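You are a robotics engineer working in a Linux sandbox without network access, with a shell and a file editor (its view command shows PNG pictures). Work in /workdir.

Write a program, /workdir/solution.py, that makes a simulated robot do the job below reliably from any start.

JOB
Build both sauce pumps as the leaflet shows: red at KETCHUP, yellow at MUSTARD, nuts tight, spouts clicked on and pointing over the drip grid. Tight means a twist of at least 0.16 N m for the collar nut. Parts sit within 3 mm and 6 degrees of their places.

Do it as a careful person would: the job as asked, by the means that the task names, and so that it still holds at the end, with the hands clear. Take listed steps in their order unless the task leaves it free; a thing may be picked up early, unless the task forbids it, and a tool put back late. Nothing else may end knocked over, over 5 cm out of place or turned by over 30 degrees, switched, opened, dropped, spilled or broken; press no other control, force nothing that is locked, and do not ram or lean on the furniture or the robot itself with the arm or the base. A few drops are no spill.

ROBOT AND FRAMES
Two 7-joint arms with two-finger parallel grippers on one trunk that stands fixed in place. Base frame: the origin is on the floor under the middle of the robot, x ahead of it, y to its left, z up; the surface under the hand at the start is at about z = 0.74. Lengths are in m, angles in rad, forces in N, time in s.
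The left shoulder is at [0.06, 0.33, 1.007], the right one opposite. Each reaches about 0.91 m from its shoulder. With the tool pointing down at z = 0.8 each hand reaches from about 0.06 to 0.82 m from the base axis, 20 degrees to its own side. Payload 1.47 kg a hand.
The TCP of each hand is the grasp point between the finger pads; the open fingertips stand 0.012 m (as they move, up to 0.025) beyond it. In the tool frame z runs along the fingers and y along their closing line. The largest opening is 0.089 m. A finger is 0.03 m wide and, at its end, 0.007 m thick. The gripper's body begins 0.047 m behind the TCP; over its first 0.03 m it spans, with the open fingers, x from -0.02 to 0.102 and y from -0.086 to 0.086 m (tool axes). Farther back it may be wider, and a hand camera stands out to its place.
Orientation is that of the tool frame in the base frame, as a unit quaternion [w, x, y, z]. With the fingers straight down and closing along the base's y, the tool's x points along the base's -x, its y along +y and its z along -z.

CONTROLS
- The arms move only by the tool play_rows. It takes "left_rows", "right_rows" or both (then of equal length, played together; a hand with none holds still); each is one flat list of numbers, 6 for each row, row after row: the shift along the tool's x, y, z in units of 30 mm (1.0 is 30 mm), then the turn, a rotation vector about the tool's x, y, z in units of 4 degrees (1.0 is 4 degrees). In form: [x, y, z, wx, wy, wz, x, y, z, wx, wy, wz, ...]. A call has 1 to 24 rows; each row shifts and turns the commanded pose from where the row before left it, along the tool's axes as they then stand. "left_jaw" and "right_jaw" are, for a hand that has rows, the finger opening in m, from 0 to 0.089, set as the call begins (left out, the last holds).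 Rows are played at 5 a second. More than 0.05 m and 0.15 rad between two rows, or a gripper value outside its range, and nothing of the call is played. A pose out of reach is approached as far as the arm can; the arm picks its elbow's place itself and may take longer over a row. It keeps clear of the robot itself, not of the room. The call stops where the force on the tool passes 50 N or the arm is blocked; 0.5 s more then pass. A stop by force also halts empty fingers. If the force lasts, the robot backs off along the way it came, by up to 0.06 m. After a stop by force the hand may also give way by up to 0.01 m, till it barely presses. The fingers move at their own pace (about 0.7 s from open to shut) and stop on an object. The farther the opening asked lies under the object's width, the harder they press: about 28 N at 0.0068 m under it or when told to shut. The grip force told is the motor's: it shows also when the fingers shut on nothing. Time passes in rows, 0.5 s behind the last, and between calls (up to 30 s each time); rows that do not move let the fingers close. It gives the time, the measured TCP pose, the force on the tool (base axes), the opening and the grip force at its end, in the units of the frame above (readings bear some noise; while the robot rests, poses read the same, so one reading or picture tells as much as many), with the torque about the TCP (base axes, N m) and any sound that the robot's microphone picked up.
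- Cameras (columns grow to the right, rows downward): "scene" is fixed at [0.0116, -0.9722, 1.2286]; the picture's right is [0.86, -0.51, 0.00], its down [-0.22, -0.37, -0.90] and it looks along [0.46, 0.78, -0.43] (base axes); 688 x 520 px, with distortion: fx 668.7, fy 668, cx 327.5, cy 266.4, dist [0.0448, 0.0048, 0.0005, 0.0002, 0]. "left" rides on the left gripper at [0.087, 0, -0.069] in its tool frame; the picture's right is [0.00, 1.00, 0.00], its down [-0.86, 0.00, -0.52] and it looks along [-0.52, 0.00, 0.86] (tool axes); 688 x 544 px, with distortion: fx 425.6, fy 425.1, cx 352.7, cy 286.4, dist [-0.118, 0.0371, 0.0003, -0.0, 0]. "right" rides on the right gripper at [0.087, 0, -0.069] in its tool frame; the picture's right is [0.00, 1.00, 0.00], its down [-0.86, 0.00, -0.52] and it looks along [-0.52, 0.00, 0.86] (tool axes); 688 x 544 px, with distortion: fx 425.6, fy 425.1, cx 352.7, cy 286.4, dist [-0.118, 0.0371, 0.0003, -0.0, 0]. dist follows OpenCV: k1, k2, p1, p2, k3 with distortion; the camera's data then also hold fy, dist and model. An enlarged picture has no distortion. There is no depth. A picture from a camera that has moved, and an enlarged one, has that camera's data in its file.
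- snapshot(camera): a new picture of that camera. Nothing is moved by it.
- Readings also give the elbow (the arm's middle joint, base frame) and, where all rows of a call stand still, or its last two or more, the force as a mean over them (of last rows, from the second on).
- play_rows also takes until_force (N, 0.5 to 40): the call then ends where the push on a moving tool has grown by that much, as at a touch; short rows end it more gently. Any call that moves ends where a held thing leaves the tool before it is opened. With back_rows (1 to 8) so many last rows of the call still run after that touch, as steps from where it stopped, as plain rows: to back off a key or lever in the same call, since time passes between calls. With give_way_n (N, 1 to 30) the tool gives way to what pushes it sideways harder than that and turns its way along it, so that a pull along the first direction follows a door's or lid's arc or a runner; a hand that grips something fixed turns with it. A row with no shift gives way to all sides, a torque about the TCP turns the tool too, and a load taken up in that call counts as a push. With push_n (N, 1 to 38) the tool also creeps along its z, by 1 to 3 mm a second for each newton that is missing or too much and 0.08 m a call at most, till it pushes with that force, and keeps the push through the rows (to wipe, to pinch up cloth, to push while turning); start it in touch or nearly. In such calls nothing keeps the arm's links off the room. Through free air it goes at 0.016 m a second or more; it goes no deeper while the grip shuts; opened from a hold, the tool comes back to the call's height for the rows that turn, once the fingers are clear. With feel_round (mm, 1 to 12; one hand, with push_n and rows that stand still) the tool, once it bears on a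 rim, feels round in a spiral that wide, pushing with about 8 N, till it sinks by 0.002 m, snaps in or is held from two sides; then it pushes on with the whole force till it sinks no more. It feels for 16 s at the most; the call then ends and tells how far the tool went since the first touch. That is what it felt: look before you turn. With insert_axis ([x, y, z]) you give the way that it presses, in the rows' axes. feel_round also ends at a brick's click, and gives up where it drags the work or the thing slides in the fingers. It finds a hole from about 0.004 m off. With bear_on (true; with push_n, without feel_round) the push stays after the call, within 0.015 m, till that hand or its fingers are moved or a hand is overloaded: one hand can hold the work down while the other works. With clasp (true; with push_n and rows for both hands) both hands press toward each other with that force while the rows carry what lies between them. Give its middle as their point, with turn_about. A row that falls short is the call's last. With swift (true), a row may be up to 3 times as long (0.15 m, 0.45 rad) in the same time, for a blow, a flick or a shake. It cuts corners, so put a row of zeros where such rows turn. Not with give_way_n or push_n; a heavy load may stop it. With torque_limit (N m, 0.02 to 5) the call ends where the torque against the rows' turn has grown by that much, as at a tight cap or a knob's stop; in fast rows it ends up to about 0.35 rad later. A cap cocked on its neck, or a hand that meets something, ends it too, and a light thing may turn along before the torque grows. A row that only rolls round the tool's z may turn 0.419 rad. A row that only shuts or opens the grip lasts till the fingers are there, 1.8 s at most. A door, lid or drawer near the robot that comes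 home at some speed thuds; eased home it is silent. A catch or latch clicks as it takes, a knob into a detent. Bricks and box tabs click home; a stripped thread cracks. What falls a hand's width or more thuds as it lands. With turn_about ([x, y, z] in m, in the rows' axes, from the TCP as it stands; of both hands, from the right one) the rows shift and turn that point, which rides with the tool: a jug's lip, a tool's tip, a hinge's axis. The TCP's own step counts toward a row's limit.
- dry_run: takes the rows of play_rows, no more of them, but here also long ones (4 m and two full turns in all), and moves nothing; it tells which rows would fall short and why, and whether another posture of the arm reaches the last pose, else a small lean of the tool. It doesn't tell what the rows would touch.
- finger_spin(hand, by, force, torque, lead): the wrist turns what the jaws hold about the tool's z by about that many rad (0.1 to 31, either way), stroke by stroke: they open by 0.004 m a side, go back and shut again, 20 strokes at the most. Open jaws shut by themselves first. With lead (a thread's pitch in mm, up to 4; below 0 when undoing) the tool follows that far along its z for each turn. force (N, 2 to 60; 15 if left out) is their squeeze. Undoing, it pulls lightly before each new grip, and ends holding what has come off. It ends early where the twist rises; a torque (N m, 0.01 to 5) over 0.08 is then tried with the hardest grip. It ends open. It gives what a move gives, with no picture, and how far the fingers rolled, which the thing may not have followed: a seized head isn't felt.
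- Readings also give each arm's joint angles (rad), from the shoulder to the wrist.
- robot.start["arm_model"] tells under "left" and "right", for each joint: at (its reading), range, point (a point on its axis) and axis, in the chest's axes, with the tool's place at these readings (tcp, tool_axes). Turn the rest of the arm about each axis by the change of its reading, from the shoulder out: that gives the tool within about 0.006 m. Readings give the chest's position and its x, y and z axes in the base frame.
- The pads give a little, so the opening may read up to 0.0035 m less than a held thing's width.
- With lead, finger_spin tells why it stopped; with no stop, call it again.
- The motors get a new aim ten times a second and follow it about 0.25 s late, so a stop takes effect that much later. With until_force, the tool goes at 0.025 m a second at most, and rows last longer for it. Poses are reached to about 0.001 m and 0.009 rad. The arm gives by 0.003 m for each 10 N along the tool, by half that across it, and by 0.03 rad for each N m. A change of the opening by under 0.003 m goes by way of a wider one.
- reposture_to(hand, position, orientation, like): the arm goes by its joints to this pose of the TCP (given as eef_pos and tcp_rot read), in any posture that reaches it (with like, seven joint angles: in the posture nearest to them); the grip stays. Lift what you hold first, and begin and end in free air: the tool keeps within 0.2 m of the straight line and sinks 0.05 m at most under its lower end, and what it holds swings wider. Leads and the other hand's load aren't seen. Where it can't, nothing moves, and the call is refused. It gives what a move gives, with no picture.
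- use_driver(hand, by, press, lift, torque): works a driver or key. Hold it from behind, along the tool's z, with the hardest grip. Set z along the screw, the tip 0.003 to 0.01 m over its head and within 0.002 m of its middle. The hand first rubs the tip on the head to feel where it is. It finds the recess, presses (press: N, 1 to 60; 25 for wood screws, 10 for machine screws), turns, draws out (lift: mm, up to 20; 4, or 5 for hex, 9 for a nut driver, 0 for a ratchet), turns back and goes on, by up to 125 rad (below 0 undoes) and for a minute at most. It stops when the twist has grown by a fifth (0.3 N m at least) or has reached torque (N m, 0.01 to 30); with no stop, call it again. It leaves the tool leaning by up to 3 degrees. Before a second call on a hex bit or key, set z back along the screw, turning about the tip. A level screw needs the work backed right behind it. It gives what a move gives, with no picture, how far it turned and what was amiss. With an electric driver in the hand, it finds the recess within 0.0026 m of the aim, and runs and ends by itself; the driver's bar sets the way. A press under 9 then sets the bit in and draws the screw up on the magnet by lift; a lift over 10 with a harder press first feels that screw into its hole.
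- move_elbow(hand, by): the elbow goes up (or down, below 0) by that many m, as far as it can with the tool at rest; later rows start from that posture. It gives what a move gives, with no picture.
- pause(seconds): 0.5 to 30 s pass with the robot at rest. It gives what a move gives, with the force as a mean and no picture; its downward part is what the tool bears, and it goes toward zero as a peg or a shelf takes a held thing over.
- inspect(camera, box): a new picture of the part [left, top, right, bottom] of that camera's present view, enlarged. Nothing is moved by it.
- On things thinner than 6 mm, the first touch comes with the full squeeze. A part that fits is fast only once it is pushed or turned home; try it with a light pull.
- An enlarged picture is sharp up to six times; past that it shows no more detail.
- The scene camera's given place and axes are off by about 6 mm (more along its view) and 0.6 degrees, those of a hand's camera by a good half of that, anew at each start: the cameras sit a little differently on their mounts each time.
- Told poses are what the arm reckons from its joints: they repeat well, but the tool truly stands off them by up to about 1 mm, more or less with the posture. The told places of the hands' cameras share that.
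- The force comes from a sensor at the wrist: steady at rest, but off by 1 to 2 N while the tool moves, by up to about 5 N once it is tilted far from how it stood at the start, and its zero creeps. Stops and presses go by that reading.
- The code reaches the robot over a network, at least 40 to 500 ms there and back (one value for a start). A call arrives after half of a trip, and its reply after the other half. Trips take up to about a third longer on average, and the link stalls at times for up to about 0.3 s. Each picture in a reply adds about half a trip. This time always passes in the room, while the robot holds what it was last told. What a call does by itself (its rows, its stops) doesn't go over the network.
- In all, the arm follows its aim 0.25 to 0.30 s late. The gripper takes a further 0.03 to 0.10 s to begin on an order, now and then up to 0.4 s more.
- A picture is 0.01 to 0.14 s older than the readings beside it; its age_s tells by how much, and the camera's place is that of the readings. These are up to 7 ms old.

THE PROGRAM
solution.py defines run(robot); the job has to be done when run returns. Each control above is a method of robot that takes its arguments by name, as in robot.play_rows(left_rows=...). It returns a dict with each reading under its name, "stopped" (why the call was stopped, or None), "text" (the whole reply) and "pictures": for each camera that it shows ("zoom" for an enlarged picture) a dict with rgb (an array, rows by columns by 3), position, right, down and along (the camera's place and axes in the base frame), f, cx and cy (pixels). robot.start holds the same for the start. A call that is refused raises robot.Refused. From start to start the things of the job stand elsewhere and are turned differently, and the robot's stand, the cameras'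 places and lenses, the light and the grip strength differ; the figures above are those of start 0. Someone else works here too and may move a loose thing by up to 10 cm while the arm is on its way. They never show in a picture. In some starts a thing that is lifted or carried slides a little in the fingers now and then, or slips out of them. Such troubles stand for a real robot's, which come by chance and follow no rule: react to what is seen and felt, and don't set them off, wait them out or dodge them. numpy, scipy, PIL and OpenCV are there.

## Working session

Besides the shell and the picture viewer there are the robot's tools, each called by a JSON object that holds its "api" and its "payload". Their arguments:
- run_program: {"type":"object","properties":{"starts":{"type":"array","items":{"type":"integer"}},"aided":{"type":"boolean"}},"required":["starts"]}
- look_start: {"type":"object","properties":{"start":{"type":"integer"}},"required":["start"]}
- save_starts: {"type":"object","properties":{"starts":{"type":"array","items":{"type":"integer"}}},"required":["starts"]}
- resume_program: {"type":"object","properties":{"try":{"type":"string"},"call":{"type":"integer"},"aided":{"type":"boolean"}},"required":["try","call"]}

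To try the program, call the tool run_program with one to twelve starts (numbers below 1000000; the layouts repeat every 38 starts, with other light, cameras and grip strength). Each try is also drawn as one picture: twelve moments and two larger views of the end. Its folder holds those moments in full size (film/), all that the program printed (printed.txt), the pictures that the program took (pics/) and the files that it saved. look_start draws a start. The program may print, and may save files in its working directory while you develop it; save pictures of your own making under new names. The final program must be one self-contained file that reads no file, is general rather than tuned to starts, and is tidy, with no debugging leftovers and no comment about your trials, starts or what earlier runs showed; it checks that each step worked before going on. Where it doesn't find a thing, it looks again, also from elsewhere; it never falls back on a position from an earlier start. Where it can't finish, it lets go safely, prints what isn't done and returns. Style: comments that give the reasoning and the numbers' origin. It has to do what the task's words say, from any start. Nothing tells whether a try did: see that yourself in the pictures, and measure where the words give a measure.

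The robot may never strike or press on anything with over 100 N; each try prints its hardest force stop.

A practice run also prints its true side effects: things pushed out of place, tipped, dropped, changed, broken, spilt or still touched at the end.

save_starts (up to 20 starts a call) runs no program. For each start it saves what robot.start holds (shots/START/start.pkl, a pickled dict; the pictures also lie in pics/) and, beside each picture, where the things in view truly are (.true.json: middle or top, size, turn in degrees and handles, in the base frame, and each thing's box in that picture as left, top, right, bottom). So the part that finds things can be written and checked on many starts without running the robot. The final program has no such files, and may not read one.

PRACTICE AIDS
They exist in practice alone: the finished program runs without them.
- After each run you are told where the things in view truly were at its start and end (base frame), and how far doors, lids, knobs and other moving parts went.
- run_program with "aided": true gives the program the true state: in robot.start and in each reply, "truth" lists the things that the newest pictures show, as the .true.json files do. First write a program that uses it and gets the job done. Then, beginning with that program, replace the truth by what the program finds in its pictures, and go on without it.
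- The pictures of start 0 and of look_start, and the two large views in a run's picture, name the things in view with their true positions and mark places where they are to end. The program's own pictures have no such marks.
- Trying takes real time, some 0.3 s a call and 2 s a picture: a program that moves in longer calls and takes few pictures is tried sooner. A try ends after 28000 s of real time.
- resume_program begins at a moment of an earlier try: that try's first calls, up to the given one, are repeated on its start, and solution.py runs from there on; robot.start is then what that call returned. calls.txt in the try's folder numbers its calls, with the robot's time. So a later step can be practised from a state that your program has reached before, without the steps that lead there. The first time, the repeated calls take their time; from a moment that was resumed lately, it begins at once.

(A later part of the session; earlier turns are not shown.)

```bash
cd /workdir; cat src/e1_bench.py src/e2_fallen.py
```

```text
# ---------------------------------------------------------------- what stands where

WANTED = {'stand': 1, 'grid': 1, 'jar': 2, 'lid': 2, 'spout': 2, 'nut': 2, 'plunger': 2, 'ring': 2,
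          'cylinder': 2, 'spring': 2, 'ball': 2}  # the plainest things first
LARGE = ('tray', 'stand', 'grid', 'jar')
# The turn after which a thing looks the same again; all others are round.
PERIOD = {'tray': np.pi, 'stand': 2 * np.pi, 'grid': np.pi, 'spout': 2 * np.pi}
CLEAR = 0.66  # the share of an outline that look-alikes stay under
ON_FLOOR = [0.01, 0.01, 0, 0, 0, 0.1]  # the leeway of a thing that rests on a level surface


class Thing:
    def __init__(self, kind, pose, colour=None, shape=None):
        self.kind, self.pose, self.colour = kind, pose, colour
        self.shape = shape or SHAPES[kind]
        self.pump = None  # the pump that it has been built into

    def __str__(self):
        return f'{self.colour} {self.kind}' if self.colour else self.kind

    @property
    def middle(self):
        return self.pose @ self.shape.middle

    @property
    def fallen(self):
        return self.pose.R[2, 2] < np.cos(0.1 if self.kind == 'spring' else 0.06)

    def columns(self, pose=None):
        """Its solids as upright columns with rounded outlines, rows of
        [x, y, yaw, half length, half width, rounding, top]."""
        pose, rows = pose or self.pose, []
        for solid in self.shape.solids:
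            corners, own = pose @ solid.corners(), pose @ solid.pose
            if solid.is_round and abs(own.R[2, 2]) > 0.99:
                rows.append([*own.p[:2], 0, 0, 0, solid.half[0], corners[:, 2].max()])
            else:
                middle, size, angle = cv2.minAreaRect(corners[:, :2].astype(np.float32))
                rows.append([*middle, np.radians(angle), size[0] / 2, size[1] / 2, 0, corners[:, 2].max()])
        return np.array(rows)


def sideways(points, columns):
    """Distances from above between each point and each column; below 0 inside."""
    dx, dy = points[..., 0, None] - columns[:, 0], points[..., 1, None] - columns[:, 1]
    c, s = np.cos(columns[:, 2]), np.sin(columns[:, 2])
    a, b = np.abs(c * dx + s * dy) - columns[:, 3], np.abs(c * dy - s * dx) - columns[:, 4]
    return np.hypot(np.maximum(a, 0), np.maximum(b, 0)) + np.minimum(np.maximum(a, b), 0) - columns[:, 5]


def gap(points, columns):
    """How near the points come to the columns, up to 30 mm."""
    middle = points.mean(0)
    columns = columns[(columns[:, 6] > points[:, 2].min() - 0.03)
                      & (sideways(middle, columns) < apart(points, middle).max() + 0.03)]
    points = points[points[:, 2] < columns[:, 6].max(initial=0) + 0.03]
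    distances = np.hypot(np.maximum(sideways(points, columns), 0), np.maximum(points[:, 2:] - columns[:, 6], 0))
    return distances.min(initial=0.03)


def colour_of(views, shape, pose, share=0.5):
    """Which of the shape's colours its skin shows there; None if it shows none of them."""
    if shape.colour is None:
        return 'any'
    skin, best = np.concatenate(shape.skin), (share, None)
    for name in ('red', 'yellow') if shape.colour == 'sauce' else (shape.colour,):
        seen = [v.colours(pose @ shape.visible(skin, pose.inverse() @ v.eye)[:, :3]) for v in views]
        shares = sorted(is_colour(name, rgb).mean() for rgb in seen if len(rgb) > 5)
        if shares and np.mean(shares[-2:]) > best[0]:
            best = np.mean(shares[-2:]), name
    return best[1]


def right_slat(views, pose):
    """The grid's edges fit nearly as well a slat or two off; in the right pose its skin is darkest."""
    skin = SHAPES['grid'].skin[0][:, :3]
    options = [pose.shifted(k * SLAT_PITCH * MM * pose.R[:, 0]) for k in (0, -1, 1, -2, 2)]
    return min(options, key=lambda p: np.concatenate([view.colours(p @ skin) for view in views]).mean())


def adjust(views, kind, shape, pose, half):
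    """Fit an upright thing that may stand up to half off that pose."""
    yaws = spread(0.04, 0.02) if kind in PERIOD else [0.0]
    shifts = lattice(spread(half, 0.001), spread(half, 0.001), [0])
    pose = scan(views[:3], shape, [pose.turned(yaw * UP, pose.p) for yaw in yaws], shifts, 0.001)
    return fit(views, shape, right_slat(views, pose) if kind == 'grid' else pose, ON_FLOOR)


def is_on_table(views, shape, pose):
    """Whether table or tray shows round about, not the room's floor or the robot's base."""
    reach = apart(pose @ shape.corners, pose.p).max() + 0.008
    around = np.r_[pose.p[:2], TABLE] + reach * level(np.arange(24) * np.pi / 12)
    rgb = np.concatenate([v.colours(around) for v in views[:2]])
    return (is_colour('pale', rgb) | is_colour('teal', rgb)).sum() > 0.4 * len(rgb)


def find_leaflet(views):
    """The leaflet as a staircase of blocks under the slanted plane that its print lies in."""
    sift, points = cv2.SIFT_create(1200), [np.zeros((0, 3))]
    marks = [(v, *sift.detectAndCompute(cv2.cvtColor(v.rgb, cv2.COLOR_RGB2GRAY), v.clear)) for v in views]
    for i, (a, keys_a, looks_a) in enumerate(marks):
        for b, keys_b, looks_b in marks[:i]:
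            if not 0.1 < apart(a.eye, b.eye) < 0.32 or min(len(keys_a), len(keys_b)) < 2:
                continue
            pairs = [m for m, n in cv2.BFMatcher().knnMatch(looks_a, looks_b, k=2) if m.distance < 0.75 * n.distance]
            if pairs:
                u, v = a.rays([keys_a[m.queryIdx].pt for m in pairs]), b.rays([keys_b[m.trainIdx].pt for m in pairs])
                normal = np.cross(u, v)
                depth = (np.cross(b.eye - a.eye, v) * normal).sum(1) / ((normal ** 2).sum(1) + 1e-12)
                meet = (np.abs(unit(normal) @ (b.eye - a.eye)) < 0.003) & (depth > 0.1) & (depth < 0.8)
                points.append((a.eye + depth[:, None] * u)[meet])
    points = np.concatenate(points)
    points = points[(points[:, 2] > TABLE + 0.02) & (np.abs(points[:, 1]) < 0.5)]
    chance, board = np.random.default_rng(0), points[:0]
    for a, b, c in chance.choice(points, (2000, 3)) if len(points) else ():
        normal = unit(np.cross(b - a, c - a))
        near = np.abs((points - a) @ normal) < 0.004
        if 0.25 < abs(normal[2]) < 0.85 and near.sum() > len(board):
            board = points[near]
    if len(board) < 25:
        return None
    normal = np.linalg.svd(board - board.mean(0), full_matrices=False)[2][2]
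    normal *= np.sign(normal[2])
    slope = np.hypot(normal[0], normal[1]) / normal[2]
    pose = Pose(board.mean(0), turn(compass(-normal) * UP))
    pose = Pose(pose @ [(TABLE - pose.p[2]) / slope, 0, TABLE - pose.p[2]], pose.R)
    local = pose.inverse() @ board / MM
    log('leaflet', len(points), len(board), pose, round(slope, 2), np.percentile(local, [0, 1, 99, 100], axis=0).round().T.tolist())  #DBG
    across = np.percentile(local[:, 1], [1, 99]) + [-25, 25]  # the print ends short of the board's sides
    tops = np.arange(20, 281, 20)                             # the board is about 270 mm high
    steps = [block(((top - 20) / slope - 5, 280 / slope + 40), across, (0, top)) for top in tops]
    return Thing('leaflet', pose, shape=Shape(steps, []))


class Bench:
    """All that is known to stand on the table."""

    def __init__(self, things=()):
        self.things = list(things)

    def all(self, *kinds):
        return [t for t in self.things if t.kind in kinds]

    def missing(self):
        return [kind for kind, count in WANTED.items() if len(self.all(kind)) < count]

    def columns(self, spare=()):
        return np.concatenate([np.zeros((0, 7))] + [t.columns() for t in self.things if t not in spare])

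    def floor(self, point):
        on_tray = any((np.abs(t.pose.inverse() @ point)[:2] < [0.127, 0.167]).all() for t in self.all('tray'))
        return TRAY_FLOOR if on_tray else TABLE

    def as_seen(self, thing, focus):
        """The thing's shape, cut down to its edges near a point and screened by its neighbours."""
        shape, inward = copy(thing.shape), thing.pose.inverse()
        shape.edges = [rows[apart(thing.pose @ rows[:, :3], focus) < 0.1] for rows in shape.edges]
        shape.solids = shape.solids + [Solid(inward @ t.pose @ s.pose, s.half, s.is_round)
                                       for t in self.things if t is not thing for s in t.shape.solids
                                       if apart(t.pose @ s.pose.p, focus) < 0.08 + s.half[:2].max()]
        return shape

    def is_taken(self, kind, pose):
        """Whether a known thing already fills the place."""
        if kind == 'tray':
            return any(apart(t.pose.p, pose.p) < 0.25 for t in self.all('tray'))
        middle = pose @ (SHAPES[kind].height / 2 * UP)
        return bool((sideways(middle, self.columns(spare=self.all('tray'))) < 0).any())

    def views_of(self, views, point, count=4):
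        """The views that show a point most steeply, with no known thing in front of it."""
        columns, showing = self.columns(spare=self.all('tray')), []
        for view in sorted(views, key=lambda v: apart(v.eye, point)):
            sight = point + np.linspace(0.02, 0.6, 40)[:, None] * (view.eye - point)
            if len(view.colours(point[None])) and not ((sideways(sight, columns) < 0) & (sight[:, 2:] < columns[:, 6])).any():
                showing.append(view)
            if len(showing) == count:
                break
        return showing

    def refit(self, views, thing):
        """A thing's pose in these views; None if they show that it no longer stands about there."""
        views = self.views_of(views, thing.pose @ (thing.shape.height * UP))
        if not views:
            return thing.pose
        pose, shares = adjust(views, thing.kind, thing.shape, thing.pose, 0.005)
        if shares.max() > 0.45 and colour_of(views, thing.shape, pose, 0.3):
            return pose
        log('  forgot', thing, thing.pose, shares.round(2), versus(thing))  #DBG

    def candidates(self, plan, kind):
        """The likeliest upright poses in the plan, with their scores."""
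        shape, period = SHAPES[kind], PERIOD.get(kind, 0.0)
        best, yaws = np.zeros(plan.size, np.float32), np.zeros(plan.size)
        # From one yaw to the next, the thing's far ends move by about four cells.
        count = max(1, int(period * apart(shape.corners, 0).max() / (4 * plan.step)))
        for yaw in np.arange(count) * period / count:
            score, = plan.score(shape, Pose([0, 0, TABLE + 0.002], turn(yaw * UP)))
            yaws[score > best] = yaw
            best = np.maximum(best, score)
        for cell in plan.peaks(best, 400):
            spot = plan.point(cell)
            yield Pose(spot, turn(yaws[tuple(cell)] * UP)).at_height(self.floor(spot)), best[tuple(cell)]

    def confirm(self, views, kind, pose):
        """Fit a candidate to the views.  Gives how well the two best of them agree, and the thing."""
        views = [] if self.is_taken(kind, pose) else self.views_of(views, pose @ (SHAPES[kind].height * UP))
        if len(views) < 2 or not colour_of(views, SHAPES[kind], pose, 0.25):
            return 0.0, None
        if SHAPES[kind].colour != 'sauce' and not is_on_table(views, SHAPES[kind], pose):
            return 0.0, None
        options = [(SHAPES[kind], pose)]
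        if kind == 'tray':
            options = [(tray(side), pose.turned(a * UP, pose.p)) for side in (-1, 1) for a in (0, np.pi)]
        if kind == 'ball' and (sideways(pose.p, self.columns()) < -0.003).any():  # on its cup, 5 mm higher
            options = [(SHAPES[kind], pose.shifted(0.005 * UP))]
        results = []
        for shape, start in options:
            fitted, shares = adjust(views, kind, shape, start, 0.003)
            colour = colour_of(views, shape, fitted)
            thing = Thing(kind, fitted, colour if shape.colour == 'sauce' else None, shape)
            results.append((np.sort(shares)[-2:].mean() * bool(colour), thing))
        return max(results, key=lambda r: r[0])

    def detect(self, plan, kind, count, least):
        """Add up to count things of a kind, the clearest first.  Gives those added."""
        found, added = [], []
        for pose, score in self.candidates(plan, kind):
            agreement, thing = self.confirm(plan.views, kind, pose)
            if thing:
                found.append((agreement, score, thing))
            clear = sum(f[0] > CLEAR for f in found)
            if len(found) >= (count + 2 if clear >= count else 25) or score < 0.2:
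                break
        found.sort(key=lambda f: -f[0] - f[1])
        log('  ', kind, ' '.join(f'{a:.2f}/{s:.2f}' for a, s, t in found[:count + 2]))  #DBG
        for agreement, score, thing in found:
            twin = thing.colour and any(t.colour == thing.colour for t in self.all(kind))
            if agreement > least and len(added) < count and not twin and not self.is_taken(kind, thing.pose):
                self.things.append(thing)
                added.append(thing)
        return added


# ---------------------------------------------------------------- fallen parts

def all_round(kind, edges=(), flanks=(), skin=(), screens=None, colour=None):
    """A part's shape with what shows only once it has fallen over."""
    shape = copy(SHAPES[kind])
    shape.edges, shape.flanks, shape.skin = [*shape.edges, *edges], [*shape.flanks, *flanks], [*shape.skin, *skin]
    shape.solids, shape.colour = shape.solids[:screens], colour or shape.colour
    return shape


def coils():
    """The spring's wire: seven turns of 7 mm pitch between two closed ones."""
    turns = np.linspace(0, 9, 300)
    points = (10.85 * level(2 * np.pi * turns) + np.outer(np.interp(turns, [0, 1, 8, 9], [1, 3, 52, 54]), UP)) * MM
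    return np.c_[points, unit(np.gradient(points, axis=0))]


FALLEN = {
    'grid': SHAPES['grid'],
    'jar': all_round('jar', [circle(46, 0.5)], skin=[circle(46.4, 30), circle(30, 0)]),
    'lid': all_round('lid', [circle(47.4, 7), circle(42, 0.5), circle(39, 0.5), circle(16.8, 7)],
                     skin=[circle(28, 7)], screens=2, colour='steel'),
    'cylinder': all_round('cylinder', [circle(21, 93.3), circle(5.5, 0)], [drum(16, 99, 110)], [circle(15.4, 30)]),
    'ball': SHAPES['ball'],
    'spring': all_round('spring', [coils()], skin=[coils()], colour='light'),
    'plunger': all_round('plunger', [circle(12, 0.3)], [drum(12, 1, 13)], [circle(12, 7)]),
    'nut': all_round('nut', [circle(16.5, 0)], [drum(22, 1, 18)]),
    'ring': all_round('ring', [circle(6.6, 0)]),
    'spout': all_round('spout', [circle(6.3, 0)], skin=[line((20, y, 20.25), (75, y, 20.25)) for y in (-4.4, 4.4)]),
}
# Heights over the table at which a part may come to rest: on table or tray, the stand's apron,
# rims and holders, the grid, the stand's top, or a lid.
LEDGES = np.array([2, 10, 14, 26, 66, 110]) * MM


def thinned(rows, count):
    return rows[np.linspace(0, len(rows) - 1, count).astype(int)] if len(rows) else np.zeros((count, 6))


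def attitudes(kind, angle):
    """The ways in which a part may lie, about that angle apart."""
    period = PERIOD.get(kind, 2 * np.pi)
    if kind in PERIOD:  # a long part lies nearly level, rolled about its length
        rolls = spread(0.5, 2 * angle) if kind == 'grid' else spread(np.pi, np.pi / 2 / int(0.45 / angle))[1:]
        leans = [(turn([0, pitch, 0]) @ turn([roll, 0, 0]), 1) for pitch in (0, -0.14, 0.14) for roll in rolls]
    else:
        most = {'ball': 0, 'spring': np.pi / 2, 'ring': np.pi / 2}.get(kind, np.pi)  # both ends of these are alike
        leans = [(turn([tilt, 0, 0]), np.sin(tilt)) for tilt in np.linspace(0, most, 2 * int(np.ceil(most / angle / 2)) + 1)]
    return [turn(yaw * UP) @ lean for lean, share in leans
            for yaw in np.linspace(0, period, int(share * period / angle) + 1, endpoint=False)]


class Searcher:
    """Finds a part in some views, in whatever way it lies."""

    def __init__(self, bench, kind):
        self.bench, self.kind, self.shape = bench, kind, FALLEN[kind]
        self.columns = bench.columns(spare=bench.all('leaflet'))
        # What shows of the part from 500 sides, evenly spread by the golden angle.
        heights = np.linspace(-0.998, 0.998, 500)[:, None]
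        self.sides = level(np.arange(500) * 2.39996) * np.sqrt(1 - heights ** 2) + heights * UP
        eyes = self.shape.middle + 0.3 * self.sides
        self.outlines = np.array([thinned(self.shape.outline(Pose(), eye), 80) for eye in eyes])
        if self.shape.colour:
            self.skins = np.array([thinned(self.shape.visible(np.concatenate(self.shape.skin), eye), 20) for eye in eyes])

    def rests(self, pose, slack):
        """Whether, within that slack, the part bears on something and sinks into nothing."""
        middle = pose @ self.shape.middle
        for other in self.bench.all(*FALLEN):
            if apart(other.middle, middle) < 0.06 and (not other.pump or self.kind in (other.kind, 'ball', 'spring')):
                if self.shape.contains(pose.inverse() @ other.middle) or other.shape.contains(other.pose.inverse() @ middle):
                    return False
        points, floor = pose @ self.shape.cloud, self.bench.floor(pose.p)
        ground = np.where(sideways(points, self.columns) < slack, self.columns[:, 6], floor).max(1, initial=floor)
        sunk = sum(t.shape.contains(t.pose.inverse() @ points, slack).mean() for t in self.bench.all('stand', 'jar'))
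        return (points[:, 2] - ground).min() < slack and points[:, 2].min() > floor - slack and sunk < 0.02

    def guesses(self, views, middle, half, fineness):
        """Poses at which the outline fits the merged views, the best first, at most half from a
        middle.  From one attitude to the next, the part's ends move by fineness."""
        shape = self.shape
        step = 0.0024 if shape.reach > 0.04 else 0.0016
        plan = Plan(views, middle - half - shape.reach, middle + half + shape.reach, step, news=True)
        cells = lattice(*[plan.low[k] + step * np.arange(plan.size[k]) for k in (0, 1)], [0]).reshape(*plan.size, 3)
        ground, within = np.zeros(plan.size), (np.abs(cells - middle) < half)[..., :2].all(2)
        for column in self.columns:
            ground = np.maximum(ground, (column[6] - TABLE) * (sideways(cells, column[None])[..., 0] < 0))
        around = np.ones([2 * int(shape.reach / step) + 1] * 2, np.uint8)
        masks = np.array([cv2.dilate(np.uint8(np.abs(ground - z) < 0.0035), around) & within & (ground < z + 0.03 + shape.reach)
                          for z in LEDGES])
        present, found = masks.any((1, 2)), []
        for R in attitudes(self.kind, fineness / shape.reach) if present.any() else ():
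            pose = Pose(-R @ shape.middle, R).at_height(TABLE - (shape.corners @ R[2]).min())
            scores = plan.score(shape, pose, LEDGES[present]) * masks[present]
            best = scores.max(0)
            found += [(best[i, j], pose.shifted(plan.point((i, j), LEDGES[present][scores[:, i, j].argmax()])))
                      for i, j in plan.peaks(best, 60 if self.kind == 'ball' else 6)]
        return [pose for _, pose in sorted(found, key=lambda f: -f[0])]

    def pictures(self, views, size, point):
        """The views with pixels of that size, their edges, and where they show the part's colour."""
        for view in (view.coarsened(min(size, self.shape.reach / 12), point) for view in views):
            rgb = view.rgb * np.float32(view.balance)
            field, tint = edge_field(rgb, view.clear > 250), self.shape.colour and np.float32(is_colour(self.shape.colour, rgb))
            yield view, field, tint, mottled(np.linalg.norm(field, axis=2), view.pixel(point)) if self.kind == 'ball' else None

    def merits(self, pictures, middles, axes):
        """For many poses at once: how well the outline lies on edges, and the skin on its colour."""
        total, back = np.zeros(len(middles)), axes.transpose(0, 2, 1)
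        for view, field, tint, spots in pictures:
            side = (((view.eye - middles)[:, None] @ axes)[:, 0] @ self.sides.T).argmax(1)
            rows = self.outlines[side]
            pixels, normal = view.across(np.concatenate(
                [middles[:, None] + (rows[..., :3] - self.shape.middle) @ back, rows[..., 3:] @ back], 2).reshape(-1, 6))
            seen = cv2.remap(field, pixels.reshape(len(middles), -1, 2).astype(np.float32), None, cv2.INTER_LINEAR)
            total += (seen * doubled(normal[:, 1], normal[:, 0]).reshape(seen.shape)).sum(2).mean(1)
            if self.shape.colour:
                pixels = view.project(middles[:, None] + (self.skins[side][..., :3] - self.shape.middle) @ back)
                total += 0.5 * (cv2.remap(tint, pixels.astype(np.float32), None, cv2.INTER_LINEAR).mean(1) - 1)
            if spots is not None:
                total += 0.7 * cv2.remap(spots, view.project(middles)[None].astype(np.float32), None, cv2.INTER_LINEAR)[0]
        return total / max(len(pictures), 2)

    def refine(self, views, poses):
        """Let each pose wander to a better one, and go on with the best in ever sharper pictures.
        Gives the last few as (merit, pose)."""
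        chance, shape, poses = np.random.default_rng(0), self.shape, poses * (1 + 20 // len(poses))
        middles, axes = np.array([pose @ shape.middle for pose in poses]), np.array([pose.R for pose in poses])
        for step, count, tries in ((0.003, 150, 25), (0.0015, 40, 40), (0.0008, 12, 80), (0.0004, 5, 80)):
            middles, axes, pictures = middles[:count], axes[:count], list(self.pictures(views, 0.6 * step, middles[0]))
            for _ in range(4):
                noise = chance.normal(0, step, (len(middles), tries, 6)) * np.linspace(0, 1, tries)[:, None]
                noise[..., 5] *= 15 if self.kind == 'spring' else 1  # its spin shifts the coils
                spins = Rotation.from_rotvec(noise[..., 3:].reshape(-1, 3) / shape.reach * (self.kind != 'ball'))
                middles = np.repeat(middles, tries, 0) + noise[..., :3].reshape(-1, 3)
                axes = np.repeat(axes, tries, 0) @ spins.as_matrix()
                merits = self.merits(pictures, middles, axes)
                best = merits.reshape(-1, tries).argmax(1) + np.arange(0, len(merits), tries)
                best = best[np.argsort(-merits[best])]
                middles, axes, merits = middles[best], axes[best], merits[best]
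        return [(merit, Pose(middle - R @ shape.middle, R)) for merit, middle, R in zip(merits, middles, axes)]

    def best_of(self, views, poses, count=150, slack=0.004):
        """The best that comes of some poses near one place, as (merit, pose); None if nothing does.
        What fitted as well at the start is not the part that fell since."""
        poses = list(islice((pose for pose in poses if self.rests(pose, 1.5 * slack)), count))
        if poses:
            views = self.bench.views_of(views, np.r_[(poses[0] @ self.shape.middle)[:2], (poses[0] @ self.shape.corners)[:, 2].max()])
        for merit, pose in self.refine(views, poses) if poses and views else ():
            if self.rests(pose, slack):
                middle = pose @ self.shape.middle
                before = list(self.pictures([view.earlier for view in views if view.earlier], 0.0, middle))
                return merit - max(self.merits(before, middle[None], pose.R[None])[0], 0), pose

    def perched(self, views, place, reach):
        """What comes of upright poses part-way into or onto the pumps within reach of a place."""
        tops = {t.pump: t.pose @ (t.shape.height * UP) for t in sorted(self.bench.all(*FALLEN), key=lambda t: t.middle[2])
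                if t.pump and t.kind != 'grid' and self.kind not in ('ball', 'spring', *t.pump.parts)}
        return [self.best_of(views, [Pose(top - depth * UP, turn(yaw * UP)) for depth in np.arange(0, self.shape.height, 0.005)
                                     for yaw in np.arange(0, PERIOD.get(self.kind, 0.1), 0.25)], slack=0.05)
                for top in tops.values() if apart(top, place) < reach]

    def finds(self, views, middle, half, fineness, count):
        """What comes of the guesses at so many places, as (merit, pose), the best first."""
        groups, near = [], min(0.03, 1.5 * self.shape.reach)
        for pose in self.guesses(views, middle, half, fineness):
            group = next((g for g in groups if apart(g[0] @ self.shape.middle, pose @ self.shape.middle) < near), None)
            if group:
                group.append(pose)
            elif len(groups) < count and self.rests(pose, 0.006) and colour_of(views, self.shape, pose, 0.25):
                groups.append([pose])
        found = [self.best_of(views, group, 600 // count) for group in groups] + self.perched(views, middle, half.max() + 0.01)
        return sorted(filter(None, found), key=lambda f: -f[0])

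    def suspects(self, views):
        """The four likeliest places."""
        eyes = np.array([view.eye for view in views])
        found = self.finds(views, (eyes.min(0) + eyes.max(0)) / 2, np.ptp(eyes, axis=0) / 2 + 0.15, 0.012, 20)
        log(f'  suspects {self.kind}', *[f'{m:.2f} {((p @ self.shape.middle) * 1e3).round().tolist()}' for m, p in found[:5]])  #DBG
        yield from (pose @ self.shape.middle for merit, pose in found[:4] if merit > 0.1)

    def identify(self, views, place):
        """The best fit near a place, as (merit, thing)."""
        merit, pose = next(iter(self.finds(views, place, np.full(3, 0.04), 0.006, 4)), (0.0, None))
        colour = pose and colour_of(views, self.shape, pose)
        if not colour or any(twin.colour == colour for twin in self.bench.all(self.kind)):
            return 0.0, None
        return merit, Thing(self.kind, self.tidied(pose), colour if self.shape.colour == 'sauce' else None)

    def tidied(self, pose):
        """A round part spun so that its y is level, as the pinches have it; a standing one set
        plumb on what bears it."""
        middle = pose @ self.shape.middle
        if self.kind in ('spring', 'ring') and pose.R[2, 2] < 0:  # both ends are alike
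            pose = pose.turned(np.pi * pose.R[:, 0], middle)
        if Thing(self.kind, pose).fallen:
            return pose if self.kind in PERIOD else pose @ Pose(R=turn(compass(pose.R[2]) * UP))
        R = turn(pose.yaw * UP)
        pose = Pose(middle - R @ self.shape.middle, R)
        tops = np.r_[self.bench.floor(middle), self.columns[sideways(middle, self.columns) < self.shape.radius, 6]]
        return pose.at_height(max(tops[np.abs(tops - pose.p[2]) < 0.004], default=pose.p[2]))
```

```bash
cd /workdir; cat src/f_hand.py src/g_planner.py
```

```text
# ---------------------------------------------------------------- the hands

# Palm, body, motor, camera, its bracket and the wrist, in the tool frame; from the task's
# figures and from pictures of one hand taken by the other.
GRIPPER = [block((-22, 22), (-53, 53), (-77, -47)), block((-34, 34), (-52, 52), (-150, -77)),
           block((-60, -28), (-22, 22), (-124, -78)), block((68, 104), (-22, 22), (-92, -47)),
           block((35, 80), (-12, 12), (-130, -80)), drum(50, -290, -150)]
UPPER_ARM, FOREARM, WRIST, WRIST_OFFSET = 0.298, 0.350, 0.2468, 0.076  # from the arm model
REACH = UPPER_ARM + FOREARM - 0.010  # a straight arm follows its rows badly
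MAX_ROLL = 2.75                      # the last joint stops at 3.05 rad


def between(a, b, step=0.04):
    """Poses along the straight way from a to b, each within one row's limit of the last."""
    spin = rotvec(b.R @ a.R.T)
    count = int(max(np.linalg.norm(b.p - a.p) / step, np.linalg.norm(spin) / 0.13)) + 1
    return [Pose(a.p + (b.p - a.p) * s, turn(spin * s) @ a.R) for s in np.arange(1, count + 1) / count]


class Hand:
    """One arm with its gripper and its camera.  pose is the measured, target the commanded one."""

    def __init__(self, robot, side):
        self.robot, self.side = robot, side
        model, chest = robot.start['arm_model'][side], np.array(robot.start['chest position'])
        self.model_joints, self.limits = np.array(model['at']), np.array(model['range'])
        self.model_pose = Pose(model['tcp'] + chest, np.array(model['tool_axes']).T)
        self.pivots, self.axes = model['point'] + chest, np.array(model['axis'])
        self.shoulder = self.pivots[0]
        self.thing = self.hold = None  # what it holds, and that thing's pose in the tool frame
        self.held_width = 0.0          # the jaws' reading on it
        self.likeness = None           # that thing's edges as they showed when it was gripped
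        self.jolted = False            # whether it has been pressed on something since
        self.clicked = False           # whether a snap has been heard
        self.read(robot.start)
        self.target = self.pose
        self.mount = np.zeros(6)
        self.lens = View(robot.start['pictures'][side], self.mount)
        self.camera_seat = self.pose.inverse() @ self.lens.told

    def read(self, reply):
        position, quaternion, force, moment, self.width, joints = (reply[f'{self.side}_{name}'] for name in (
            'eef_pos', 'tcp_rot', 'force', 'moment', 'gripper_width', 'joint angles'))
        self.pose = Pose(position, Rotation.from_quat(np.roll(quaternion, -1)).as_matrix())
        self.force, self.moment, self.joints = np.array(force), np.array(moment), np.array(joints)
        self.stopped = reply.get('stopped')
        self.clicked |= 'heard: snap' in reply.get('text', '')

    def call(self, control, target=None, **arguments):
        try:
            reply = getattr(self.robot, control)(**arguments)
        except self.robot.Refused as refusal:
            CALLS[0] += 1; log('REFUSED', control, refusal)  #DBG
            raise Refusal(f'the {self.side} arm refused a move: {refusal}') from refusal
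        self.read(reply)
        self.target = target or self.target
        lagging = np.linalg.norm(self.pose.p - self.target.p) > 0.0025 and 'push_n' not in arguments
        if self.stopped or lagging:
            self.target = self.pose
        trace(self, control, arguments, reply)  #DBG
        if self.has_lost_hold():
            raise Slip(f'the {self.thing} slipped out of the fingers')
        return reply

    def has_lost_hold(self):
        return self.thing and self.width < max(self.held_width / 2, self.held_width - 0.005)

    def pads(self):
        """The frame in the middle of the pads' ends, where they hold a part."""
        return self.pose @ Pose((fingertip(self.width) - 0.005) * UP)

    def torque_about(self, point, idle_force, idle_moment):
        """The torque about a point that has come on the tool since those readings."""
        return self.moment - idle_moment + np.cross(self.pose.p - point, self.force - idle_force)

    # What the arm can do.

    def forward(self, joints):
        """The tool's pose, and the joints' pivots and axes, at these joint angles."""
        moved, pivots, axes = Pose(), [], []
        for pivot, axis, angle in zip(self.pivots, self.axes, joints - self.model_joints):
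            pivots.append(moved @ pivot)
            axes.append(moved.R @ axis)
            moved = moved @ Pose().turned(axis * angle, pivot)
        return moved @ self.model_pose, np.array(pivots), np.array(axes)

    def bearing(self, point):
        return compass(point - self.shoulder)

    def roll(self, pose):
        """About where the last joint stands in that pose."""
        return wrap(self.bearing(pose @ (-WRIST * UP)) - pose.yaw)

    def wrist(self, pose):
        """Where the forearm ends: beside the tool's axis, on the shoulder's side."""
        point, axis = pose @ (-WRIST * UP), pose.R[:, 2]
        back = self.shoulder - point
        return point + WRIST_OFFSET * unit(back - (back @ axis) * axis)

    def stretch(self, pose):
        return np.linalg.norm(self.wrist(pose) - self.shoulder)

    def reaches(self, pose):
        ahead = pose @ (-WRIST * UP) - self.shoulder
        return (self.stretch(pose) < REACH and abs(self.roll(pose)) < MAX_ROLL
                and np.hypot(ahead[0], ahead[1]) > 0.2 and ahead[0] > 0.1)  # nearer, the elbow is fully bent

    def drawn_in(self, pose):
        """The pose, moved toward the shoulder as far as the arm's reach demands."""
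        for _ in range(3):
            pose = pose.shifted(-max(self.stretch(pose) - REACH, 0) * level(self.bearing(self.wrist(pose))))
        return pose

    def posture(self, pose, like=None):
        """Joint angles for a pose, near like or else with the elbow straight up; None if there are none."""
        sense, free = self.axes[0, 2], [0, 1, 3, 4, 5, 6]
        joints = np.array([sense * self.bearing(self.wrist(pose)), 0, 0, 2.0, 0, 1.1, sense * self.roll(pose)] if like is None else like)
        for _ in range(40):
            now, pivots, axes = self.forward(joints)
            miss = np.r_[pose.p - now.p, 0.3 * rotvec(pose.R @ now.R.T)]
            if np.linalg.norm(miss) < 2e-4:
                return joints if (np.abs(joints - self.limits.mean(1)) < np.ptp(self.limits, axis=1) / 2).all() else None
            J = np.c_[np.cross(axes, now.p - pivots), 0.3 * axes][free].T
            change = J.T @ np.linalg.solve(J @ J.T + 1e-4 * np.eye(6), miss)
            joints[free] += change / max(1.0, np.abs(change).max() / 0.4)
        return None

    def forearm(self, pose):
        """Points along the underside of the forearm, which is about 0.1 m thick."""
        wrist = self.wrist(pose)
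        back, length = unit(self.shoulder - wrist), np.linalg.norm(self.shoulder - wrist)
        cosine = min((FOREARM ** 2 + length ** 2 - UPPER_ARM ** 2) / (2 * FOREARM * length), 1.0)
        side = unit(np.cross(back, UP))
        along = turn(np.arccos(cosine) * side) @ back
        belly = [0.055 * (np.sin(a) * side - np.cos(a) * UP) for a in np.linspace(-1.5, 1.5, 7)]
        return (wrist + np.arange(-0.03, 0.25, 0.02)[:, None, None] * along + belly).reshape(-1, 3)

    # Moves.

    def follow(self, poses, jaw=None, still=1, **options):
        """Play the poses as rows, then so many rows at rest."""
        poses = poses + (poses or [self.target])[-1:] * still
        if jaw is not None:
            options[f'{self.side}_jaw'] = float(jaw)
        for first in range(0, len(poses), 24):
            batch = poses[first:first + 24]
            steps = [a.inverse() @ b for a, b in zip([self.target] + batch, batch)]
            rows = np.ravel([np.r_[s.p / 0.03, rotvec(s.R) / np.radians(4)] for s in steps])
            self.call('play_rows', batch[-1], **{f'{self.side}_rows': rows.tolist()}, **options)
            if self.stopped:
                break

    def move(self, pose, jaw=None):
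        """A straight move through free air."""
        for _ in range(2):
            self.follow([self.drawn_in(p) for p in between(self.target, pose)], jaw)
            if not self.stopped:
                return
            if 'left the tool' not in self.stopped:  # that is also told of a thing merely pressed on
                break
        raise Setback(f'the {self.side} hand was stopped: {self.stopped}')

    def lower(self, pose, force=4.0, gently=0.0):
        """Straight to that pose, or to a touch.  The force reads up to 2 N off in motion.  The arm
        stops 0.3 s late, so it covers the first stretch, gently, at only 5 mm a second."""
        start, way = self.target, unit(pose.p - self.target.p)
        slow = np.arange(0.001, min(gently, np.linalg.norm(pose.p - start.p)), 0.001)
        poses = [start] + [start.shifted(s * way) for s in slow]
        self.follow(poses[1:] + between(poses[-1], pose, 0.005), until_force=force)
        if self.stopped:
            self.target = Pose(self.pose.p, pose.R)
        return bool(self.stopped)

    def stir(self, middle):
        """Spiral inward.  That draws a loose ring round the held part to the spiral's middle,
        if the play between the two is 1 to 2.5 mm."""
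        spiral = np.linspace(0.0027, 0.001, 36)[:, None] * level(np.arange(36) * np.pi / 6)
        self.follow([middle] + [middle.shifted(s) for s in spiral] + [middle], still=4)

    def aimed(self, pose):
        """The pose to ask for, so that the held part's foot comes where that pose would put it.
        The arm lands about 0.3 mm off anew with each move, but keeps a lean of up to 9 mrad."""
        return pose.shifted((self.target.R - self.pose.R) @ self.hold.p)

    def swing(self, pose):
        """By the joints; where the arm refuses that, along the same way by rows."""
        joints = self.posture(pose)
        if joints is None:
            raise Setback(f'the {self.side} arm has no posture for its way')
        try:
            self.call('reposture_to', pose, hand=self.side, position=pose.p.tolist(), like=joints.tolist(),
                      orientation=np.roll(Rotation.from_matrix(pose.R).as_quat(), 1).tolist())
        except Refusal:
            way = [self.target] + [self.forward(q)[0] for q in np.linspace(self.joints, joints, 12)[1:-1]] + [pose]
            self.follow(sum((between(a, b) for a, b in zip(way, way[1:])), []))
        if self.stopped and 'left the tool' not in self.stopped:
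            raise Setback(f'the {self.side} hand was stopped: {self.stopped}')

    def set_jaw(self, opening):
        self.follow([], opening, still=4)

    # Pictures.

    def lens_at(self, pose):
        """The camera as it would stand with the tool in that pose."""
        self.lens.told = pose @ self.camera_seat
        self.lens.remount(self.mount)
        return self.lens

    def look(self, points=None):
        """A picture; enlarged round these points if there are any."""
        self.call('pause', seconds=0.5)  # a picture may be 0.14 s older than its camera's pose
        if points is None:
            picture = self.robot.snapshot(camera=self.side)['pictures'][self.side]
        else:
            size, pixels = np.array(self.lens.rgb.shape[1::-1]), self.lens_at(self.pose).project(points)
            low, high = np.clip([pixels.min(0), pixels.max(0)], 0, size)
            least = 0.00018 / self.lens.pixel(points.mean(0))  # finer pixels show more than the shapes know
            half = size / 2 * np.clip(((high - low) / size).max(), min(least, 1), 1)
            middle = np.clip((low + high) / 2, half, size - half)
            box = [int(round(b)) for b in np.r_[middle - half, middle + half]]
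            picture = self.robot.inspect(camera=self.side, box=box)['pictures']['zoom']
        view = View(picture, self.mount)
        view.cover(finger_solids(self.width), self.pose)
        CALLS[0] += 1; keep(self, view, picture); self.call('pause', seconds=0.5) if TRUTH and points is not None else 0  #DBG
        return view


# ---------------------------------------------------------------- choosing grips

# tips: the fingertips' heights over the part's foot; width: what the jaws read on it;
# openings: to get round it; shifts: how far off the pads' middle it may sit, the last being
# how far a leaning hand takes it toward the fingers' low corner; lean: the most it may be
# inserted with; headings, offsets: the hand's turn on it, and its axis along the closing line.
# Of each choice the first is the safest.
Grip = namedtuple('Grip', 'tips width openings shifts lean headings offsets', defaults=((0, 7, 11), 0.6, (0.0,), (0,)))
GRIPS = {
    'grid': Grip((9,), 32, (35,), (0, 5), 0.45, (np.pi / 2,)),       # by its three middle slats
    'jar': Grip((78,), 5.7, (30, 18), (0, 4), 0.3, (0.0,), (-43.7, 43.7)),  # by its wall: it is wider than the jaws
    'lid': Grip((12,), 46, (58, 52)),                                # by its neck
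    'cylinder': Grip((99.5,), 32, (44, 38)),                         # above its flange
    'ball': Grip((2,), 16, (28, 21), (0, 7, 12)),
    'spring': Grip((35,), 22.5, (34, 29)),
    'plunger': Grip((80,), 12, (28, 20)),
    'nut': Grip((3,), 43.5, (56, 49)),
    'ring': Grip((2,), 22, (34, 27)),
    'spout': Grip((6, 15), 34, (46, 40), (0, 6), 0.45,               # with its tube between the fingers
                  (0.0, np.pi, -0.45, 0.45, np.pi - 0.45, np.pi + 0.45)),
}
TILTS = (0.0, 0.15, -0.15, 0.3, -0.3, 0.45, -0.45, 0.6, -0.6, 0.75, 0.9)
BODY = np.concatenate([solid.cloud() for solid in GRIPPER])
# Where a fallen part can be pinched: a frame across whose z the fingers close, and the width.
CROSSWISE = turn([0, np.pi / 2, 0])
BARRELS = {
    'lid': [(Pose(), 84), (Pose(0.016 * UP), 46)],
    'cylinder': [(Pose(z * UP), 31) for z in (0.062, 0.04)],
    'spring': [(Pose(z * UP), 22.5) for z in (0.03, 0.042)],
    'plunger': [(Pose(z * UP), 12) for z in (0.062, 0.04, 0.08)],
    'nut': [(Pose(0.0095 * UP), 43.5), (Pose(0.0095 * UP, CROSSWISE), 19)],
    'ring': [(Pose(0.007 * UP), 22), (Pose(0.007 * UP, CROSSWISE), 14)],
    'spout': [(Pose(0.015 * UP), 34), (Pose([0.04, 0, 0.02025], CROSSWISE), 9.3), (Pose(0.015 * UP, CROSSWISE), 30)],
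}
# A part that is let go at this lean drops onto its foot: half of the angle at which it would
# topple, and more for the lid, which is a disc.
RIGHTING = {'grid': 0.0, 'jar': 0.3, 'lid': 1.3, 'cylinder': 0.12, 'spring': 0.18, 'plunger': 0.12,
            'nut': 0.6, 'ring': 0.5, 'spout': 0.42}
BACK_OFF = Pose(-0.05 * UP)  # along the tool, till the fingers are clear of such a part

# A place is a part's pose with how far the hand must rise straight up from it.  A route takes
# a part between two places in one grasp (the tool's pose in the part's frame), spun at each.
Place = namedtuple('Place', 'pose rise', defaults=(0.04,))
Route = namedtuple('Route', 'cost hand grasp opening first_spin last_spin')
Rescue = namedtuple('Rescue', 'hand grasp width opening release')


def spun(angle):
    return Pose(R=turn(angle * UP))


def grasps(kind, tilt):
    """The ways to hold an upright part at this tilt, as (cost, grasp, opening)."""
    grip = GRIPS[kind]
    shifts = [-np.sign(tilt) * grip.shifts[-1]] if tilt else sorted({k * s for s in grip.shifts for k in (-1, 1)})
    for tips, shift, heading, offset, opening in product(grip.tips, shifts, grip.headings, grip.offsets, grip.openings):
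        height = tips + (15 + shift * np.sign(tilt)) * abs(np.sin(tilt))  # the finger is 30 mm wide
        R = aim(heading, tilt)
        grasp = Pose(height * MM * UP - R @ [shift * MM, offset * MM, fingertip(grip.width * MM)], R)
        cost = (abs(tilt) + 2 * tilt ** 2 + (0.3 if tilt else 0.05 * abs(shift)) + 0.4 * abs(np.sin(2 * heading))
                + 0.7 * grip.openings.index(opening) + 0.3 * grip.tips.index(tips))
        yield cost, grasp, opening * MM


def pinches(kind):
    """The ways to hold a part that lies anyhow, as (cost, grasp, width, opening)."""
    grip, spins = GRIPS[kind], np.arange(24) * np.pi / 12
    for tilt in TILTS if kind in ('grid', 'jar', 'lid') else ():
        for cost, grasp, opening in grasps(kind, tilt):
            for spin in spins[::12] if kind == 'grid' else spins:
                yield 0.3 * cost, spun(spin) @ grasp, grip.width * MM, opening
    for rank, (barrel, width) in enumerate(BARRELS.get(kind, ())):
        width, cloud = width * MM, np.r_[SHAPES[kind].cloud, np.concatenate(FALLEN[kind].edges)[:, :3]]
        for spin, pitch, shift, depth in product(spins, spins, (0, -0.006, 0.006, -0.011, 0.011), (0.01, 0.004)):
            R = aim(spin, pitch)
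            grasp = barrel @ Pose(-R @ [shift, 0, fingertip(width) - depth], R)
            x, y, z = (grasp.inverse() @ cloud).T  # wider sections must stay clear of the fingers
            if not ((np.abs(x) < 0.0165) & (np.abs(y) > width / 2 + 0.001) & (z < fingertip(width) + 0.001)).any():
                for cost, play in ((0, 0.016), (0.5, 0.008)):
                    yield 0.3 * rank + cost + 30 * (abs(shift) + 0.01 - depth), grasp, width, min(width + play, 0.089)


def tilt_of(tool):
    return np.arccos(np.clip(-tool.R[2, 2], -1, 1))


def releases(kind, grasp):
    """Poses over the origin in which to let a part go, with their costs.  Best is upright, or
    leaning so that the tool stands steeper.  Else on its side or its head, for another grip."""
    shape, away = SHAPES[kind], unit(grasp.R[:, 2] * [1, 1, 0])
    options = [(share * RIGHTING[kind], 0.0, 0.6 * share ** 2) for share in (0, 0.5, 1)] + [(np.pi, 0.0, 9.0)]
    options += [(RIGHTING[kind], 0.012, 1.0)] if kind == 'lid' else [(np.pi / 2, 0.0, 4.0)]  # on edge, the lid would roll
    for lean, drop, cost in options:
        pose = Pose().turned(lean * np.cross(UP, away), shape.radius * away)
        pose = pose.shifted((drop - (pose @ shape.corners)[:, 2].min()) * UP)
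        yield cost + (30 * pose.p[2] if cost == 4.0 else 0), pose


class Planner:
    """Finds poses in which an arm reaches and touches nothing.  Things count as upright
    columns, so where the hand has room it also has room to come straight down."""

    def __init__(self, bench, hands, margin=0.0025):
        self.bench, self.hands, self.margin = bench, hands, margin

    def room(self, hand, opening, part=None, place=None):
        """Gives a function: how near the hand, and what it holds, comes to anything in a pose.
        Working at a thing, the fingers are meant to be near that and the stack that bears it."""
        things = self.bench.things
        tips = [solid.cloud() for solid in finger_solids(opening)]
        at = part and Thing(part.kind, place)
        if at:
            things = [t for t in things if t is not part] + [at]
            near = [t for t in things if t.kind in GRIPS and apart(t.pose.p, at.pose.p) < 0.012]
            tips += [solid.cloud() for solid in finger_solids(opening - 0.012)[::4]]  # they must shut on nothing else
        else:
            near = []
            tips += [hand.hold @ hand.thing.shape.cloud] if hand.thing else []
        tips, table = np.concatenate(tips), [[0, 0, 0, 9, 9, 0, TABLE]]
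        columns = np.concatenate([table] + [t.columns() for t in things])
        others = np.concatenate([table] + [t.columns() for t in things if t not in near])
        if at:  # the fingertips may come close to what it rests on
            others = others[others[:, 6] > (place @ at.shape.corners)[:, 2].min() + 0.0022]

        def measure(pose):
            fingers = gap(pose @ tips, others)
            return fingers and min(fingers, gap(pose @ BODY, columns), gap(hand.forearm(pose), columns))
        return measure

    def best_spin(self, hand, thing, place, grasp, opening, limit=np.inf):
        """The cheapest turn of a grasp about the part's axis, as (cost, spin)."""
        options = []
        for spin in np.arange(0, 2 * np.pi - 0.01, PERIOD.get(thing.kind, np.pi / 12)):
            pose = place.pose @ spun(spin) @ grasp
            top = pose.shifted(place.rise * UP)
            if hand.reaches(pose) and hand.reaches(top):
                stretch = max(hand.stretch(pose), hand.stretch(top))
                options.append((0.1 * abs(hand.roll(pose)) + 15 * max(stretch - 0.59, 0), spin, pose))
        best, room = (limit, None), None
        for cost, spin, pose in sorted(options, key=lambda o: o[0]):
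            if cost >= best[0]:
                break
            room = room or self.room(hand, opening, thing, place.pose)
            free = room(pose)
            cost += 3 * max(1 - free / 0.012, 0) ** 2
            if free > self.margin and cost < best[0] and hand.posture(pose) is not None:
                best = cost, spin
        return best

    def route(self, thing, start, end, lean=1.0, hands=None):
        """The cheapest route between two places (or from one, with end None); None if none is."""
        ways = [(*way, hand) for tilt in TILTS if abs(tilt) <= lean for way in grasps(thing.kind, tilt)
                for hand in hands or self.hands]
        best = None
        for cost, grasp, opening, hand in sorted(ways, key=lambda w: w[0]):
            limit, spins = best.cost if best else np.inf, []
            for place in (start, end):
                more, spin = self.best_spin(hand, thing, place, grasp, opening, limit - cost) if place else (0, 0)
                cost, spins = cost + more, spins + [spin]
                if spin is None:
                    break
            else:
                best = Route(cost, hand, grasp, opening, *spins)
        return best

    def admits(self, hand, thing, pose, grasp, opening, margin):
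        """Whether the hand can come along its axis onto a part in that pose."""
        way = [pose @ grasp @ Pose(share * BACK_OFF.p) for share in (0, 0.5, 1)]
        return (all(map(hand.reaches, way)) and min(map(self.room(hand, opening, thing, pose), way)) > margin
                and all(hand.posture(tool) is not None for tool in way[::2]))

    def rescue(self, thing):
        """The cheapest way to take a fallen part and let it go at a free spot; None if none is."""
        def clears(tool, opening, floor):
            fingers = np.concatenate([solid.corners() for solid in finger_solids(opening)])
            return tilt_of(tool) < 1.35 and (tool @ fingers)[:, 2].min() > floor + 0.001 and (tool @ BODY)[:, 2].min() > floor + 0.008

        floor, options = (thing.pose @ thing.shape.corners)[:, 2].min(), []
        for cost, grasp, width, opening in pinches(thing.kind):
            tool = thing.pose @ grasp
            if tilt_of(tool) < 1.35 and abs(tool.R[2, 1]) < 0.6 and clears(tool, opening, floor):
                cost += tilt_of(tool) ** 2 + 2 * abs(tool.R[2, 1])
                ends = [(cost + more + 0.7 * tilt_of(pose @ grasp) ** 2, grasp, width, opening, pose)
                        for more, pose in releases(thing.kind, grasp) if clears(pose @ grasp, opening, 0)]
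                options += sorted(ends, key=lambda o: o[0])[:2]
        spots = list(islice(self.spots(thing, thing.pose.p, yaws=np.arange(12) * np.pi / 6), 240))
        columns, failures = self.bench.columns(spare=[thing]), Counter()
        for cost, grasp, width, opening, release in sorted(options, key=lambda o: o[0]):
            for hand in sorted(self.hands, key=lambda h: apart(h.shoulder, thing.pose.p)):
                manner = hand, round(tilt_of(release @ grasp), 1), round(release.R[2, 2], 1)  # like ways fail alike
                if failures[manner] < 3 and self.admits(hand, thing, thing.pose, grasp, opening, self.margin):
                    for pose in (spot.pose @ release for spot in spots):
                        if (abs(hand.roll(pose @ grasp)) < 1.2 and sideways(pose @ thing.shape.cloud, columns).min() > 0.008
                                and self.admits(hand, thing, pose, grasp, opening, 0.007)):
                            log(f'  rescue {thing} cost {cost:.2f} {hand.side} w{width * 1e3:.0f}/{opening * 1e3:.0f} tool', thing.pose @ grasp, '->', pose @ grasp, 'part', pose)  #DBG
                            return Rescue(hand, grasp, width, opening, pose)
                    failures[manner] += 1

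    def can_take(self, thing):
        return self.rescue(thing) if thing.fallen else self.route(thing, Place(thing.pose), None)

    def blocker(self, thing):
        """The loose neighbour without which a hand could get at the part, if there is one."""
        loose = [t for t in self.bench.all(*GRIPS) if not t.pump and not t.fallen and t is not thing]
        for other in sorted(loose, key=lambda t: apart(t.pose.p, thing.pose.p))[:4]:
            without = Planner(Bench(t for t in self.bench.things if t is not other), self.hands)
            if without.can_take(thing) and self.can_take(other):
                return other

    def spots(self, thing, toward, yaws=None):
        """Free places to set a thing down, the handiest first.  All that lies between the
        things on the table is table too."""
        feet = [t.pose @ t.shape.corners for t in self.bench.all('tray', 'stand')] + [[t.pose.p] for t in self.bench.things]
        hull = cv2.convexHull(np.concatenate(feet)[:, :2].astype(np.float32))
        points = lattice(np.arange(0.25, 0.85, 0.02), np.arange(-0.6, 0.6, 0.02), [TABLE])
        points = points[[cv2.pointPolygonTest(hull, tuple(p[:2]), True) > thing.shape.radius + 0.015 for p in points]]
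        columns = self.bench.columns(spare=[thing])
        free = sideways(points, columns) - thing.shape.radius
        elbow_room = free[:, columns[:, 6] > TABLE + 0.03].min(1, initial=0.08)
        cost = apart(points, thing.pose.p) + apart(points, toward) - 4 * elbow_room - 4 * free.min(1, initial=0.025)
        chosen = []
        for i in np.argsort(cost):
            if free[i].min() > 0.01 and all(apart(points[i], other) > 0.05 for other in chosen):
                chosen.append(points[i])
                for yaw in np.arange(0, PERIOD.get(thing.kind, 0.1), np.pi / 4) if yaws is None else yaws:
                    pose = Pose(points[i]).at_height(self.bench.floor(points[i])) @ spun(yaw)
                    if sideways(pose @ thing.shape.cloud, columns).min() > 0.008:
                        yield Place(pose)

    def relay(self, thing, end, later):
        """A spot and the route to it, from where the planner later can take the part to its end."""
        best = None
        for count, spot in enumerate(self.spots(thing, end.pose.p) if self.can_take(thing) else ()):
            first = self.route(thing, Place(thing.pose), spot)
            second = first and later.route(thing, spot, end, GRIPS[thing.kind].lean)
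            if second and (not best or first.cost + second.cost < best[0]):
                best = first.cost + second.cost, spot, first
            if count > (8 if best else 40):
                break
        return best
```

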